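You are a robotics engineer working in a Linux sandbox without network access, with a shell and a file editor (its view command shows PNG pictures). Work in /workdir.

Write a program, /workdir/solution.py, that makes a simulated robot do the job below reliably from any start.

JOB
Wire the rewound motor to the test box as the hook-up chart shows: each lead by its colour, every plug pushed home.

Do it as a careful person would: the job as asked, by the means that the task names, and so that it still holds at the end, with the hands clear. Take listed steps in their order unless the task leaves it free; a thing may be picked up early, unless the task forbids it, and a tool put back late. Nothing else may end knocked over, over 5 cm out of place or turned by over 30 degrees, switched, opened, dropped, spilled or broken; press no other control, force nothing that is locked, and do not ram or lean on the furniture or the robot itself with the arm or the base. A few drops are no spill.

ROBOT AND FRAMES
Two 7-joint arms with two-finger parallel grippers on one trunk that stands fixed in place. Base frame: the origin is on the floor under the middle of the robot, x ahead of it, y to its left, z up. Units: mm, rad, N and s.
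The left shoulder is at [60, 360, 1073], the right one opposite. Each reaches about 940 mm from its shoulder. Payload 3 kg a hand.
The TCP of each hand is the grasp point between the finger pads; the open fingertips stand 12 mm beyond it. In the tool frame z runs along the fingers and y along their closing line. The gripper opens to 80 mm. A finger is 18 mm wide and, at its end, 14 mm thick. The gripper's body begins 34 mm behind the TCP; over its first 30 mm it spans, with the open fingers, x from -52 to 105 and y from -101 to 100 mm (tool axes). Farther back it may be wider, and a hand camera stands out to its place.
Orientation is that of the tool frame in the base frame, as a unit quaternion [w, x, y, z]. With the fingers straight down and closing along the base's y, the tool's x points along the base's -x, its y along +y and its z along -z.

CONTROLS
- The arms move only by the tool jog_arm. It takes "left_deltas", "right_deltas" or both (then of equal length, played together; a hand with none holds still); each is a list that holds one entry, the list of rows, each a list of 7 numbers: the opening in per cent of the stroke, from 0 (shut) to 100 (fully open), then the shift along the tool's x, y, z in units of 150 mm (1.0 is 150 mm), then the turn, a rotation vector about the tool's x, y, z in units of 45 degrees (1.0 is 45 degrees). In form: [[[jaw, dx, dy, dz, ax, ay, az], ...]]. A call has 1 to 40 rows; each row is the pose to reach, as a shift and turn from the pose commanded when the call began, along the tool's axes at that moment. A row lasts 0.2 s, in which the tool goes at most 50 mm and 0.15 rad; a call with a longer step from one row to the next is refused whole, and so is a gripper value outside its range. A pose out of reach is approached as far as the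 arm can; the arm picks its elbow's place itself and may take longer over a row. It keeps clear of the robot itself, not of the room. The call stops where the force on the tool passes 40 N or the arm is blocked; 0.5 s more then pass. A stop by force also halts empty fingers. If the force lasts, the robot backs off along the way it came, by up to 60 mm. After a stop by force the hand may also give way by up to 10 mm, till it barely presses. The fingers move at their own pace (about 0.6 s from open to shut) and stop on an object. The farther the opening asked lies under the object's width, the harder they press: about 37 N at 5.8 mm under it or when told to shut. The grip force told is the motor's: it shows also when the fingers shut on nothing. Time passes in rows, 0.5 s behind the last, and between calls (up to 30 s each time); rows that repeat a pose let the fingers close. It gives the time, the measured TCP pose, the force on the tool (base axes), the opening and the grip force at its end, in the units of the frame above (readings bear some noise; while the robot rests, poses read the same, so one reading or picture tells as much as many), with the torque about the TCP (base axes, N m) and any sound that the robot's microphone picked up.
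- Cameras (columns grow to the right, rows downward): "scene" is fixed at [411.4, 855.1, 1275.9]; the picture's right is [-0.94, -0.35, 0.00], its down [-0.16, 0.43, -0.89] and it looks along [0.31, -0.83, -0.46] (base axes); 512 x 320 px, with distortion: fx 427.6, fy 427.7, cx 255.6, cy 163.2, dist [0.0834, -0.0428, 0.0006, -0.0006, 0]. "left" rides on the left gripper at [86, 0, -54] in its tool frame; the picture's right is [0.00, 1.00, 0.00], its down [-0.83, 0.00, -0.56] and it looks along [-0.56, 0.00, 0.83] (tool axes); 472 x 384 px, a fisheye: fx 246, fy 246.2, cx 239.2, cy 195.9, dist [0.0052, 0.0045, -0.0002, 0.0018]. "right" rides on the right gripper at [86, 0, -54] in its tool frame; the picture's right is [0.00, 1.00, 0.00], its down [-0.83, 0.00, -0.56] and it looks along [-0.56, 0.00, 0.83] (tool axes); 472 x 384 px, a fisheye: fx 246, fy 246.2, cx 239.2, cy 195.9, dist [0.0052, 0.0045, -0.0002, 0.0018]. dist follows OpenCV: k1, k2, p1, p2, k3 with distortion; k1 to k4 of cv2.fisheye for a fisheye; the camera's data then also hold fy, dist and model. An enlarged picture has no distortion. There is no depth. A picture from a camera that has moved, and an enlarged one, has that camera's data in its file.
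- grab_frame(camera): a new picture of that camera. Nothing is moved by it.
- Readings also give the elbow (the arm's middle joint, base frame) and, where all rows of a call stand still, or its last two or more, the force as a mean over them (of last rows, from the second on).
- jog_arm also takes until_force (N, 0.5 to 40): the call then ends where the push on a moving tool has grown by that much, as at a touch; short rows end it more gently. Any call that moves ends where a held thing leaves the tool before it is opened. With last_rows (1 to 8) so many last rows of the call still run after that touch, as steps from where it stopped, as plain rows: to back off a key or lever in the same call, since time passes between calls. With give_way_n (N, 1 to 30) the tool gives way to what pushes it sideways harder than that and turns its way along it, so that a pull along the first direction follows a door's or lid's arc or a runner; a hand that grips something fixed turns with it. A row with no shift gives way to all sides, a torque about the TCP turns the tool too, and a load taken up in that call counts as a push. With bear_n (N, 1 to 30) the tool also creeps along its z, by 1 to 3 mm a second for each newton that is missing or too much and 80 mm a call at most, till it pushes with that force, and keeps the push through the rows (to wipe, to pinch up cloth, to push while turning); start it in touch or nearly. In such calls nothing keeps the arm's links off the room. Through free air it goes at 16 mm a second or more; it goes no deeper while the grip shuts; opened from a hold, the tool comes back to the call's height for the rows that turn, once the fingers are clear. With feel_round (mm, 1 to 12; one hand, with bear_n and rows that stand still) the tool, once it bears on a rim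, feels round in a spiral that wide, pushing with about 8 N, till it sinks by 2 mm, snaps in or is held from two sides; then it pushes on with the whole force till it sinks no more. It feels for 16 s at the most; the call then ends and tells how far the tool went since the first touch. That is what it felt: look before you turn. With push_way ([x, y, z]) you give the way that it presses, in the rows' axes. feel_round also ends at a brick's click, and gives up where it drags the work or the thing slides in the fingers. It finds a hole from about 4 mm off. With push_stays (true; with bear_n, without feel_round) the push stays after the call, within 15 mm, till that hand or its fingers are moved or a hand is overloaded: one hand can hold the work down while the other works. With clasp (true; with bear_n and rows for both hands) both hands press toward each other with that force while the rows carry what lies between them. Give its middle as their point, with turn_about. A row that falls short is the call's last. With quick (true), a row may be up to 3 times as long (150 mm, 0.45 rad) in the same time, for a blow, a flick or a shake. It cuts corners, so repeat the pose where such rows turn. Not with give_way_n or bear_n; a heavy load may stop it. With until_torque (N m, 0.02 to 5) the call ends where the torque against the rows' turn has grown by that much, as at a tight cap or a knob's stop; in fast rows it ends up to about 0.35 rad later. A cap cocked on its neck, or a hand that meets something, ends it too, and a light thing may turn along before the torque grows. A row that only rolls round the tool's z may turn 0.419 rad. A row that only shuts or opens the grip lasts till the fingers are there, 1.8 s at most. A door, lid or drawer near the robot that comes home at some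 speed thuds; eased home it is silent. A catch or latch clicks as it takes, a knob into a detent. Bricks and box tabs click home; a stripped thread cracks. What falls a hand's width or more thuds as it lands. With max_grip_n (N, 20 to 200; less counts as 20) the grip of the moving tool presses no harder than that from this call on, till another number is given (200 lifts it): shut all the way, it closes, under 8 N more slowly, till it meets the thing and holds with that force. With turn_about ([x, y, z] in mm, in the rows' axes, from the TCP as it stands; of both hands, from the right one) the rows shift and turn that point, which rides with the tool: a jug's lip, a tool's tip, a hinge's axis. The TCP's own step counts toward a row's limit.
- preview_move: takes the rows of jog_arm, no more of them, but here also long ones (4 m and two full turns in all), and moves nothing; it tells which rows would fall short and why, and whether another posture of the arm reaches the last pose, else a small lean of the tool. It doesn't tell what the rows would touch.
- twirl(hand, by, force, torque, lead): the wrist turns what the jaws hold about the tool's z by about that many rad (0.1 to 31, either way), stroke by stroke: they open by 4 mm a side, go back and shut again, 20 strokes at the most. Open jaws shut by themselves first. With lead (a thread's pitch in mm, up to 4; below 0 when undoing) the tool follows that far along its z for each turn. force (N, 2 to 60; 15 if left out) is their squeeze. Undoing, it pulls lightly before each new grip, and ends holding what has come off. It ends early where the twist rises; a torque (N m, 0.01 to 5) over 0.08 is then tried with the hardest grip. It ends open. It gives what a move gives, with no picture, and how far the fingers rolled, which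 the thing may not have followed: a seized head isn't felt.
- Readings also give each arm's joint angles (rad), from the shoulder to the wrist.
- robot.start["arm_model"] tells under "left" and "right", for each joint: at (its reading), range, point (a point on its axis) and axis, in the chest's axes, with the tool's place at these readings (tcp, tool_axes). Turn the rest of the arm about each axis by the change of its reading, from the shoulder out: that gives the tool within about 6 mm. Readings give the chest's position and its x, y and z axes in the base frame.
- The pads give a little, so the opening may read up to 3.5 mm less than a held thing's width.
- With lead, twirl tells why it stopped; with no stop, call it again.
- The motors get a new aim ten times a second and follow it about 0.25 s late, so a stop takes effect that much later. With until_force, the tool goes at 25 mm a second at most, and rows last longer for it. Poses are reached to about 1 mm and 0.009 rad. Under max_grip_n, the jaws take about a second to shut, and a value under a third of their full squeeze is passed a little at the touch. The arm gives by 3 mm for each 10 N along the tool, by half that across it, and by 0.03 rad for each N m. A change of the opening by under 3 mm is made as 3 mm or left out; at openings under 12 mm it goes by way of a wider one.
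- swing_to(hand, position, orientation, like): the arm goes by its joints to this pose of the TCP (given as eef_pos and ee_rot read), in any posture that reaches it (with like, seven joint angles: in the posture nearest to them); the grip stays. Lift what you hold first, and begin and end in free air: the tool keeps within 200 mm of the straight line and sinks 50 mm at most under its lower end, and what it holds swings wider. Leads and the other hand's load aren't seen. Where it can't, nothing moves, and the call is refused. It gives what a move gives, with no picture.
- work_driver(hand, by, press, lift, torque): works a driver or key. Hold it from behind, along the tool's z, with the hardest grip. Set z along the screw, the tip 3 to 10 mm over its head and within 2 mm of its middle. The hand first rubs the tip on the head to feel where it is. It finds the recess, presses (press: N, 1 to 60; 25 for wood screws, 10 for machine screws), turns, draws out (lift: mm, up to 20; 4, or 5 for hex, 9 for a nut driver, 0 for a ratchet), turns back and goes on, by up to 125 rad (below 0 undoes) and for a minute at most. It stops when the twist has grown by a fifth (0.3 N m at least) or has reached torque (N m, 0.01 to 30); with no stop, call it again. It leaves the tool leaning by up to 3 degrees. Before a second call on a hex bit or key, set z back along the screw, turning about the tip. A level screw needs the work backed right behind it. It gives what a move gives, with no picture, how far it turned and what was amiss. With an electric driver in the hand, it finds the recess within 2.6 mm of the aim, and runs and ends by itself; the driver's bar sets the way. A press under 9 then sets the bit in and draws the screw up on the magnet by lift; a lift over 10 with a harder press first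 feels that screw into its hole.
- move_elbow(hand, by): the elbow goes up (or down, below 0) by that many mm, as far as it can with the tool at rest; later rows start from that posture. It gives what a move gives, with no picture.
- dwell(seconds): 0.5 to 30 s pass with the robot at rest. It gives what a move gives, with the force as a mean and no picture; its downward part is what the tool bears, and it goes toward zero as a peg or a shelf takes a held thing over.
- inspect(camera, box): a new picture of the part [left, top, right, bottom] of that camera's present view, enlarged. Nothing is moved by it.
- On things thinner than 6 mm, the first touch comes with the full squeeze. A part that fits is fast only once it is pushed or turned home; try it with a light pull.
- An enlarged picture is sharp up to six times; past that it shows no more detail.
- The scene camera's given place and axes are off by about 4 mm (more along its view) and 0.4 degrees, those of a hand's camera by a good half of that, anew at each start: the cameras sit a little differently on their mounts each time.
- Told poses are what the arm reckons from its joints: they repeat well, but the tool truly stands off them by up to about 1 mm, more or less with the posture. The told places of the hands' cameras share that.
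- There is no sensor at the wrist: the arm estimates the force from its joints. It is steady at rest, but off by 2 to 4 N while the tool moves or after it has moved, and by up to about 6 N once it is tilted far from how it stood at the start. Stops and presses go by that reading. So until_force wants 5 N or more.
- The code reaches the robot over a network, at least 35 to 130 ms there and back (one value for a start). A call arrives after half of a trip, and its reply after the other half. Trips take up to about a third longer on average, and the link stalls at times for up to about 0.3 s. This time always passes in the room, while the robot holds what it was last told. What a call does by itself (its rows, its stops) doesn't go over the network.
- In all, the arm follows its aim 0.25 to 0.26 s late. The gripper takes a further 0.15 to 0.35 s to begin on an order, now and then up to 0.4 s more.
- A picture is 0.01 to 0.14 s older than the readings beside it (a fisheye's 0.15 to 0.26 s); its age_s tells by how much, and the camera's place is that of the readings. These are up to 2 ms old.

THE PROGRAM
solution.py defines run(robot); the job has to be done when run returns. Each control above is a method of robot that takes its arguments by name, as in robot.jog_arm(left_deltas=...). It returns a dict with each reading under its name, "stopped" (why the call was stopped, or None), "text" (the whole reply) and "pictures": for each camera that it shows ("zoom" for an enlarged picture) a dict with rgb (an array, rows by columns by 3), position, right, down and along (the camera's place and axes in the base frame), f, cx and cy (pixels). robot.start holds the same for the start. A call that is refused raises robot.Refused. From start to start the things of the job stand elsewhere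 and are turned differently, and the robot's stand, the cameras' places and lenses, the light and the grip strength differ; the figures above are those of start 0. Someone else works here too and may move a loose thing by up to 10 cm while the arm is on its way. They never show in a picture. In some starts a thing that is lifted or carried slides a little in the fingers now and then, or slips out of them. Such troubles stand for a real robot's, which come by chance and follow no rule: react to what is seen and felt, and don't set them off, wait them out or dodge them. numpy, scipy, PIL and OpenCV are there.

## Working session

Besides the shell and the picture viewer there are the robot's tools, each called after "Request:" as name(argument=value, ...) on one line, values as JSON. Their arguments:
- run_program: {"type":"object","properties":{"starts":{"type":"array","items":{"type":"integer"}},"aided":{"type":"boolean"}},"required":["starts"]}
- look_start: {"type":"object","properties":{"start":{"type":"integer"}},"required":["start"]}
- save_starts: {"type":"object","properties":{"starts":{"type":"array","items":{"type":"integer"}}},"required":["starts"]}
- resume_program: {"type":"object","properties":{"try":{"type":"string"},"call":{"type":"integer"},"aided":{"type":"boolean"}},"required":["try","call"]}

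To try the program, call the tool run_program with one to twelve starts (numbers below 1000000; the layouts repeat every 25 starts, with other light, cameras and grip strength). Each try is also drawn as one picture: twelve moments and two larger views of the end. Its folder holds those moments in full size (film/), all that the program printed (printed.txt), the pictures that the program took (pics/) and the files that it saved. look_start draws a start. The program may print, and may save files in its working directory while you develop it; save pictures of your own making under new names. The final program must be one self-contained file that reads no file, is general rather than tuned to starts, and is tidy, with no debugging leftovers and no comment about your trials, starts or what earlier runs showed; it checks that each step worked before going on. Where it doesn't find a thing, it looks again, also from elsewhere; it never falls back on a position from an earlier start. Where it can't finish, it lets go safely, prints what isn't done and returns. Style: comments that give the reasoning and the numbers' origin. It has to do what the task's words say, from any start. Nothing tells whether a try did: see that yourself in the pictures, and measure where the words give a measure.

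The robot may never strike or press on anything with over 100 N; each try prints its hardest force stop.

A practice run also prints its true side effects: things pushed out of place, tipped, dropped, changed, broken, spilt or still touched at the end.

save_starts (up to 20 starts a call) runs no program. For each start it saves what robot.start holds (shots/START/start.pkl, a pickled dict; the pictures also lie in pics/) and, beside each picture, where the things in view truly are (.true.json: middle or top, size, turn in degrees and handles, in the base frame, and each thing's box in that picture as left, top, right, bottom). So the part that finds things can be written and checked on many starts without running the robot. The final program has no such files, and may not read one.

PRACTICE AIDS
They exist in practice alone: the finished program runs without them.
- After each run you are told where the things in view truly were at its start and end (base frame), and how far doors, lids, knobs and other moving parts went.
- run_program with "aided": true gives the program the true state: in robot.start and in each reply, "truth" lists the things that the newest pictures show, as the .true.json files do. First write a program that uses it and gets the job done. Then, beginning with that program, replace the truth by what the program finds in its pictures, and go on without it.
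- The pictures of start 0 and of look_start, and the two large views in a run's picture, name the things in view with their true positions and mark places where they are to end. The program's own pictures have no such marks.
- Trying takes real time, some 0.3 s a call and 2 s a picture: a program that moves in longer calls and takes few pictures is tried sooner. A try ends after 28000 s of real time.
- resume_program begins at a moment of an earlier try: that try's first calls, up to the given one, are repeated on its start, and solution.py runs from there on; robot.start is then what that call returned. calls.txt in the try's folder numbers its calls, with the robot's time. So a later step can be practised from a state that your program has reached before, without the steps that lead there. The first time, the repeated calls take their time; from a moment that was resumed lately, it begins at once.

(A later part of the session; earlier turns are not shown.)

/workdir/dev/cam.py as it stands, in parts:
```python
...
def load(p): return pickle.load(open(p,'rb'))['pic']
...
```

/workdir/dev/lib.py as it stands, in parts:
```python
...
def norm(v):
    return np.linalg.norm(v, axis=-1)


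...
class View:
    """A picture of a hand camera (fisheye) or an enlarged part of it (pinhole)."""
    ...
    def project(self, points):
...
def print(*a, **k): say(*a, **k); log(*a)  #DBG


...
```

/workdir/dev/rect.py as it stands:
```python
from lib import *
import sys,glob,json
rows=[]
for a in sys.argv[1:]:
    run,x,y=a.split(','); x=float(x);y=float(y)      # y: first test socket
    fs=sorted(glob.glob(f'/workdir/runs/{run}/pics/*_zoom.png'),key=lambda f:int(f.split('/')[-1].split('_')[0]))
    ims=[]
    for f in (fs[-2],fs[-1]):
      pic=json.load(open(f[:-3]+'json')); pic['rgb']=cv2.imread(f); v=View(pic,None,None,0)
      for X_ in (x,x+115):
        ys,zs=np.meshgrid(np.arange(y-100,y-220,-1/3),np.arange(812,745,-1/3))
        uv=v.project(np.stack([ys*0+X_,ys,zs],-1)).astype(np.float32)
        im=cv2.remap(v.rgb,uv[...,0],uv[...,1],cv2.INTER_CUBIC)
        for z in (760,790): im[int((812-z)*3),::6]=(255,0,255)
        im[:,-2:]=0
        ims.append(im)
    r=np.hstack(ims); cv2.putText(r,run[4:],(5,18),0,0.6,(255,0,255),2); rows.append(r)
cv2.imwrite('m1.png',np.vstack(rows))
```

View /workdir/dev/m2.png

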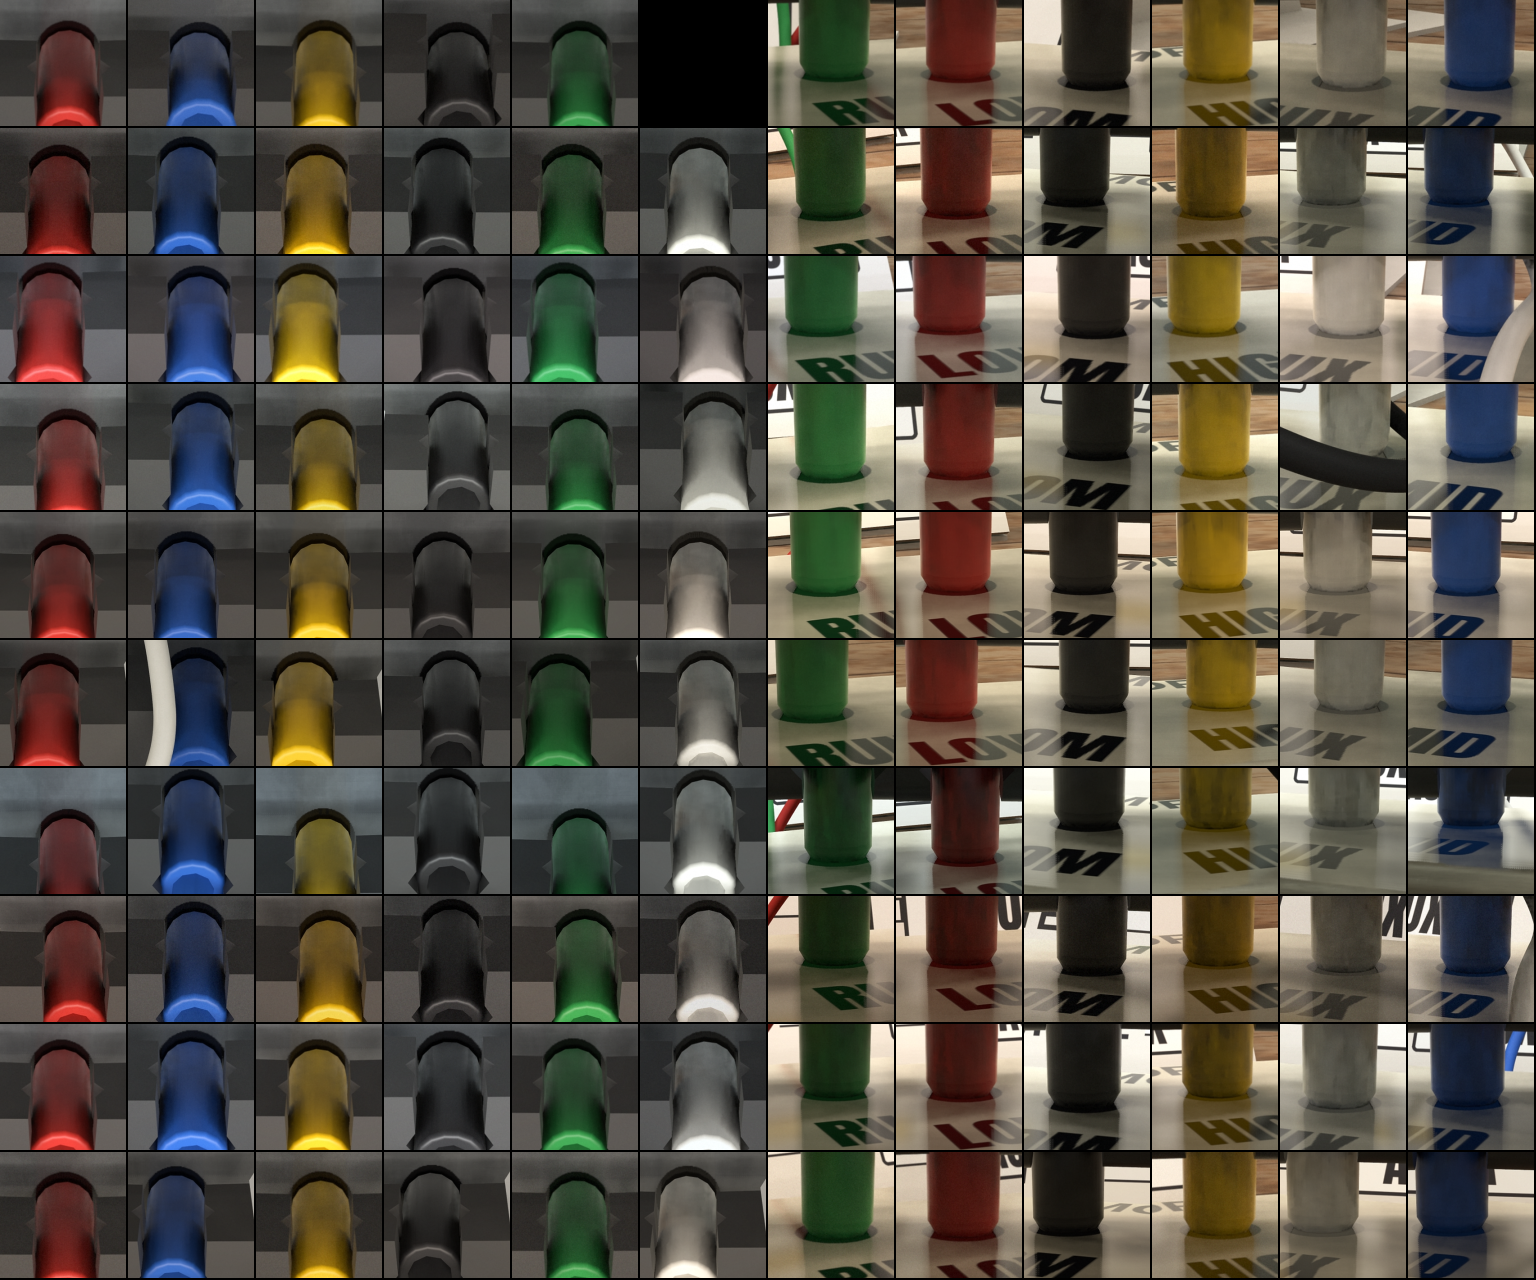

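View /workdir/dev/m1.png

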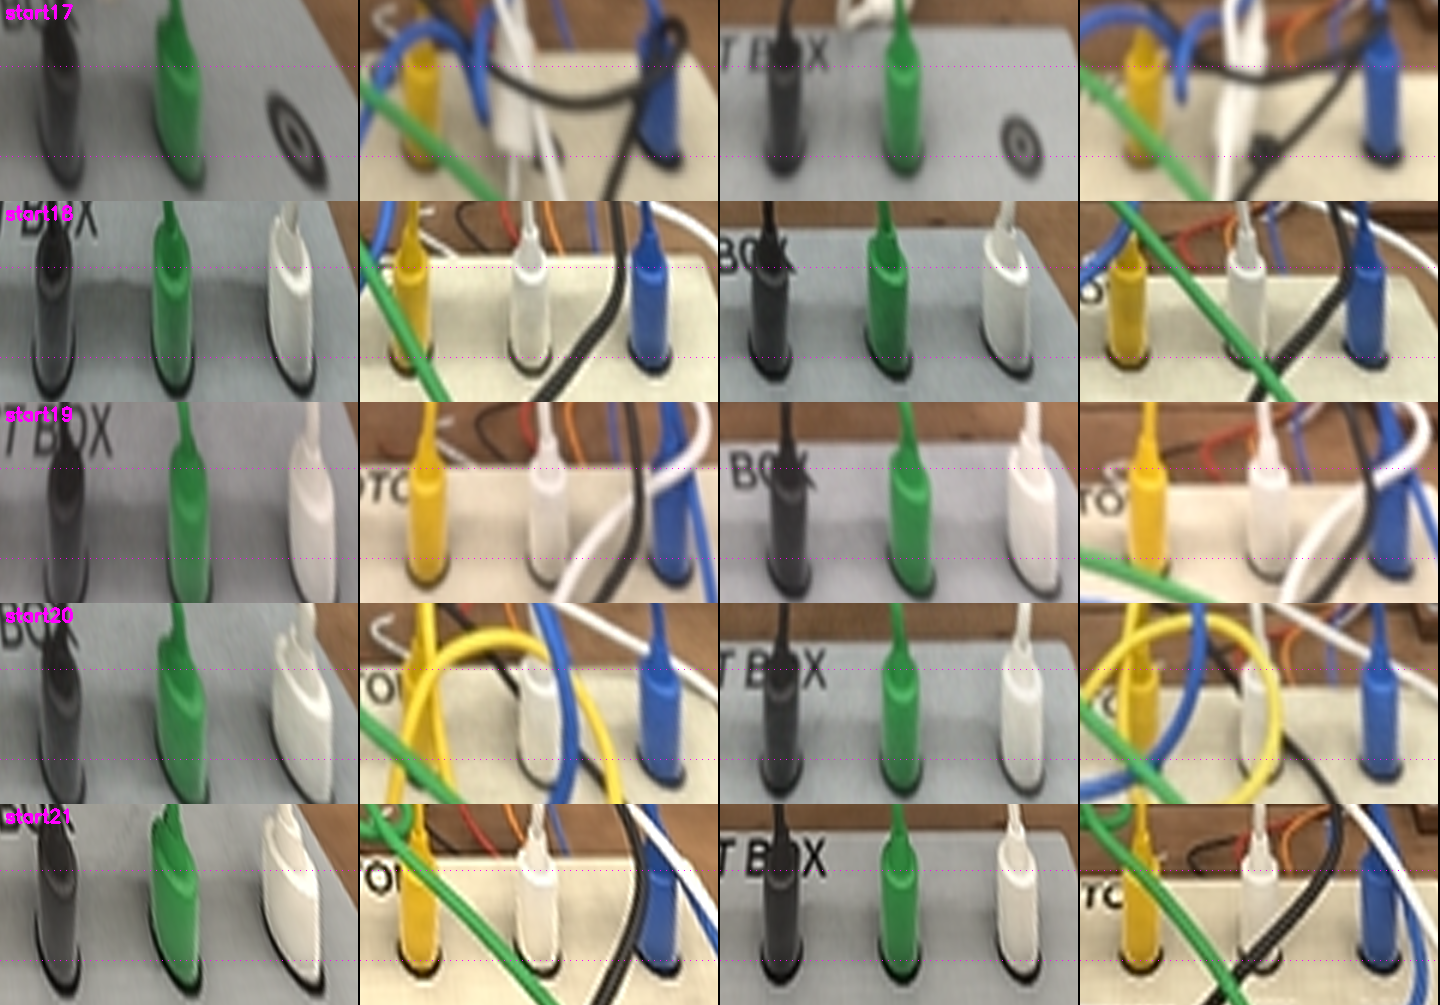

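```bash
cd /workdir/dev; python3 rect.py 082_start22,697,0 082_start23,697,0 082_start24,647,50 082_start512,647,50 082_start613,647,150; cat fin.py; ls ../runs/082_start17/pics | head -30 | tr '\n' ' '
```

```text
import sys,glob,cv2,numpy as np
rows=[]
for run in sys.argv[1:]:
    fs=sorted(glob.glob(f'/workdir/runs/{run}/pics/*_zoom.png'),key=lambda f:int(f.split('/')[-1].split('_')[0]))
    ims=[]
    for f in (fs[0],fs[-2],fs[-1]):
        im=cv2.imread(f); s=380/im.shape[0]; im=cv2.resize(im,None,fx=s,fy=s,interpolation=cv2.INTER_AREA); ims.append(im)
    r=np.hstack(ims); cv2.putText(r,run,(5,22),0,0.7,(255,0,255),2); rows.append(r)
w=max(r.shape[1] for r in rows)
cv2.imwrite('m1.png',np.vstack([np.pad(r,((0,0),(0,w-r.shape[1]),(0,0))) for r in rows]))
print(w,cv2.imread(fs[-1]).shape)
000_left.json 000_left.png 000_right.json 000_right.png 000_scene.json 000_scene.png 003_right.json 003_right.png 004_zoom.json 004_zoom.png 016_left.json 016_left.png 020_zoom.json 020_zoom.png 023_zoom.json 023_zoom.png 028_zoom.json 028_zoom.png 030_zoom.json 030_zoom.png 038_zoom.json 038_zoom.png 040_zoom.json 040_zoom.png 044_zoom.json 044_zoom.png 046_zoom.json 046_zoom.png 050_zoom.json 050_zoom.png 
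```

View /workdir/dev/m1.png

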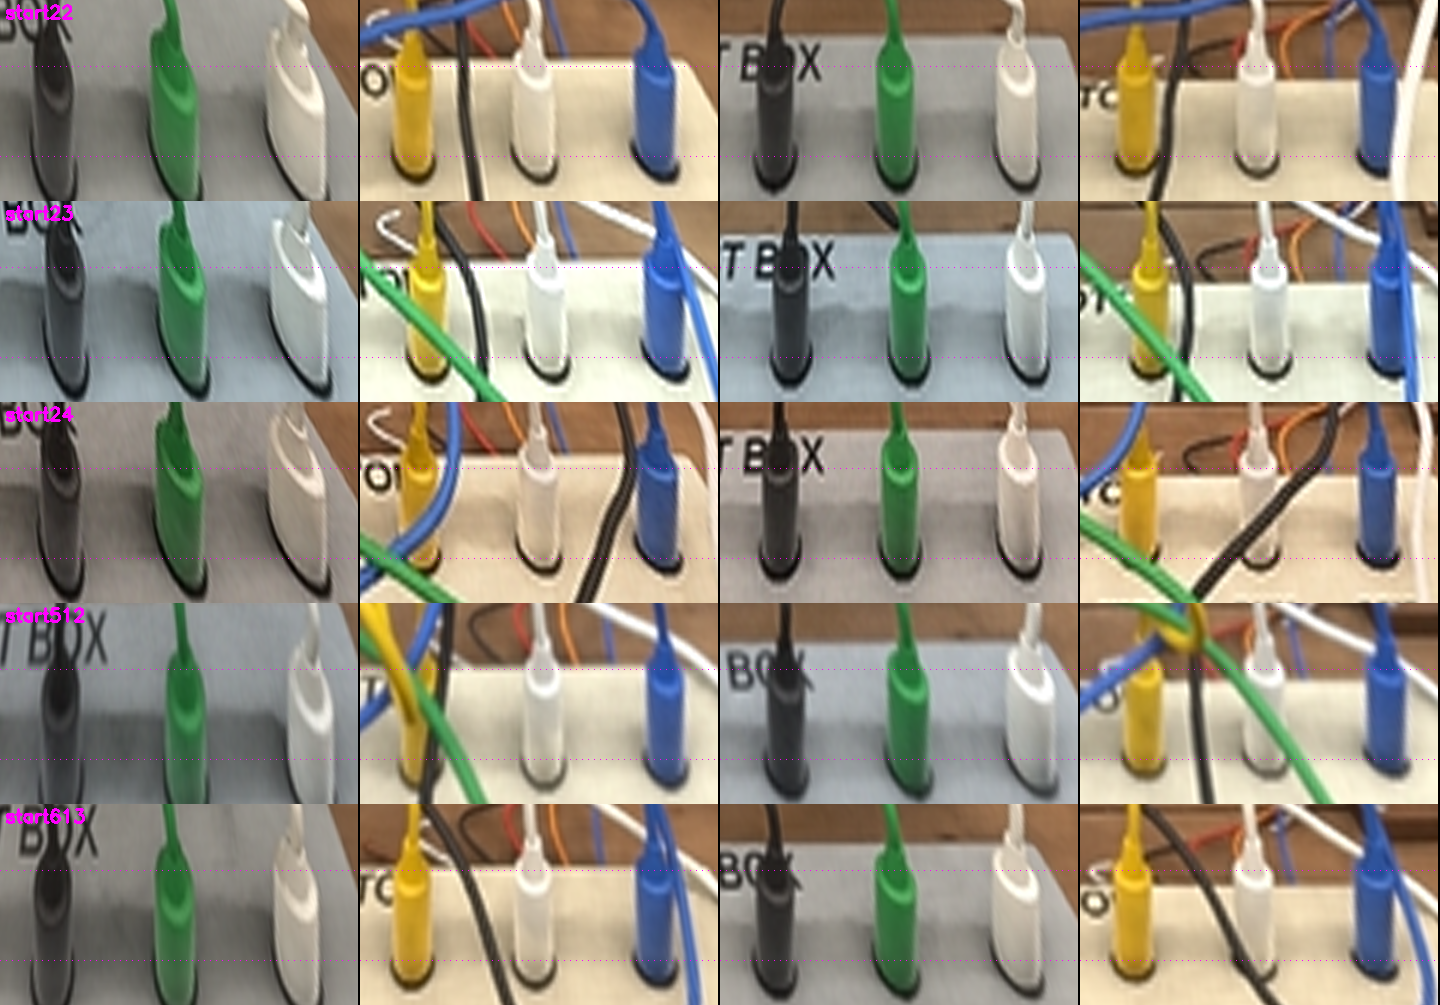

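```bash
cd /workdir/dev; python3 - <<'E'
import cv2,numpy as np
ims=[]
for s in (17,18,19,20,21,22,23,24,512,613):
    im=cv2.imread(f'/workdir/runs/082_start{s}/pics/004_zoom.png'); im=cv2.resize(im,(310,310),interpolation=cv2.INTER_AREA)
    cv2.putText(im,str(s),(5,20),0,0.7,(255,0,255),2); ims.append(im)
cv2.imwrite('m2.png',np.vstack([np.hstack(ims[:5]),np.hstack(ims[5:])]))
E
cat ps.py; cat ct.py; ls ../runs/082_start17/pics/*.png | wc -l
```

```text
from dv import *
import sys
ims=[]; run=None
for a in sys.argv[3:]:
    if '_' in a: run=a; continue
    f=glob.glob(f'/workdir/runs/{run}/pics/{int(a):03d}_*.png')[0]
    im=top(cv2.imread(f)[...,::-1]); cv2.putText(im,a,(8,34),0,1.1,(255,0,255),2); ims.append(im)
sheet(ims,int(sys.argv[1]),float(sys.argv[2]))
import sys,glob
run=sys.argv[1]
L=[l.split() for l in open(f'/workdir/runs/{run}/calls.txt')]
ps=sorted(int(f.split('/')[-1].split('_')[0]) for f in glob.glob(f'/workdir/runs/{run}/pics/*.png'))
ps=[p for p in ps if p>0]
k=0;t=0;out=[]
lo,hi=int(sys.argv[2]),int(sys.argv[3])
for n,tt,_,name in L:
    tt=float(tt)
    if name in('inspect','grab_frame'):
        s=f'\n[pic {ps[k]} call {n} t{tt:.0f}]'; k+=1
    else: s=f'{name[0]}{tt-t:.1f}'
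    t=tt
    if k and lo<=ps[k-1]<=hi: out.append(s)
print(' '.join(out))
323
```

View /workdir/dev/m2.png

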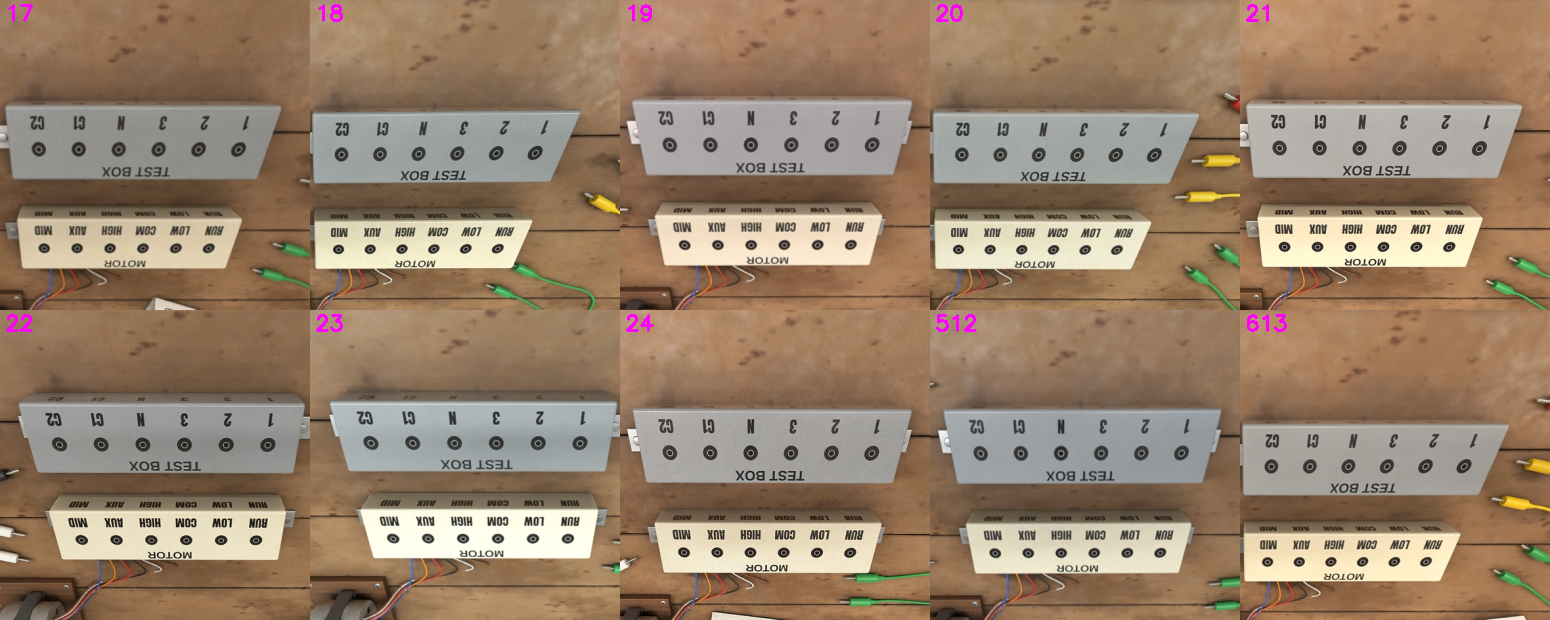

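View /workdir/runs/082_start17/film.png

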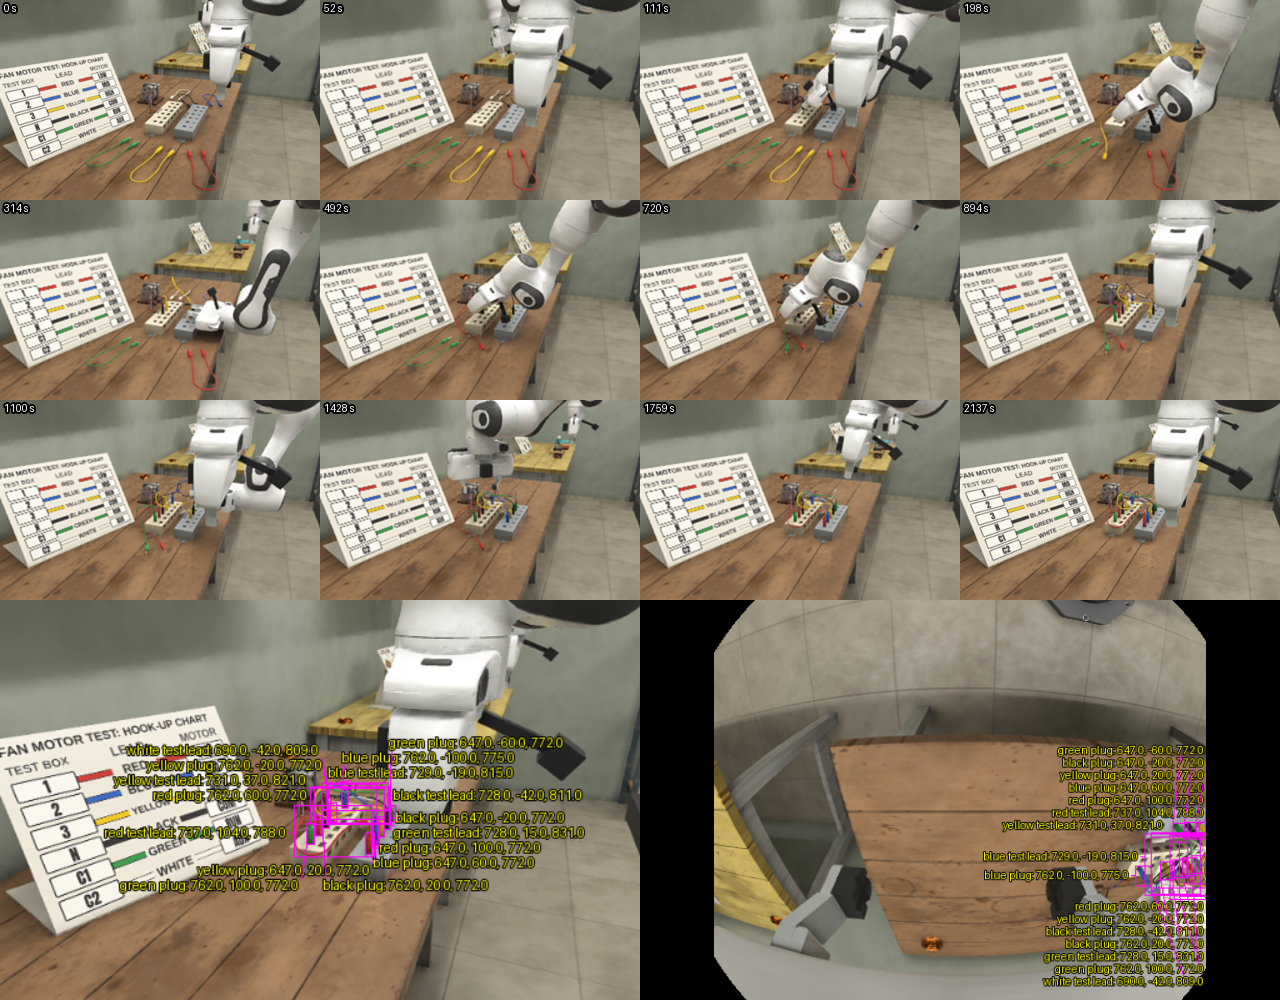

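```bash
cd /workdir/dev; python3 - <<'E'
import cv2,numpy as np
ims=[]
for s in (17,18,19,20,21,22,23,24,512,613):
    im=cv2.imread(f'/workdir/runs/082_start{s}/pics/000_scene.png')[40:280,0:310]
    cv2.putText(im,str(s),(5,20),0,0.7,(255,0,255),2); ims.append(im)
cv2.imwrite('m2.png',np.vstack([np.hstack(ims[:5]),np.hstack(ims[5:])]))
E
python3 - <<'E'
from dv import *
run='082_start17';x,y=647,100
socks={(r,c):np.array([x+115*r,y-40*c,763]) for r in (0,1) for c in range(6)}
for f in sorted(glob.glob(f'/workdir/runs/{run}/pics/*_zoom.png'),key=lambda f:int(f.split('/')[-1].split('_')[0])):
    pic=json.load(open(f[:-3]+'json'))
    if pic['f']<1080: continue
    pic['rgb']=cv2.imread(f)[...,::-1]; v=View(pic,None,None,0)
    k=min(socks,key=lambda k:norm(v.project(socks[k])-236))
    if norm(socks[k]-v.eye)<200: print(f.split('/')[-1][:-9],k,end='; ')
E
wc -l src/*
```

```text
079 (1, 2); 094 (1, 2); 144 (1, 3); 157 (1, 3); 218 (0, 2); 276 (0, 3); 318 (1, 1); 331 (1, 1); 379 (1, 4); 393 (1, 4); 439 (1, 0); 454 (1, 0); 497 (1, 5); 509 (1, 5); 693 (0, 1); 748 (0, 4); 910 (0, 0);    222 src/a_geo.py
   241 src/b_arm.py
   144 src/c_bench.py
    82 src/c_chart.py
   159 src/d_plugs.py
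   107 src/e_fine.py
    65 src/f_grips.py
   324 src/g_insert.py
   532 src/h_job.py
    18 src/z_run.py
  1894 total
```

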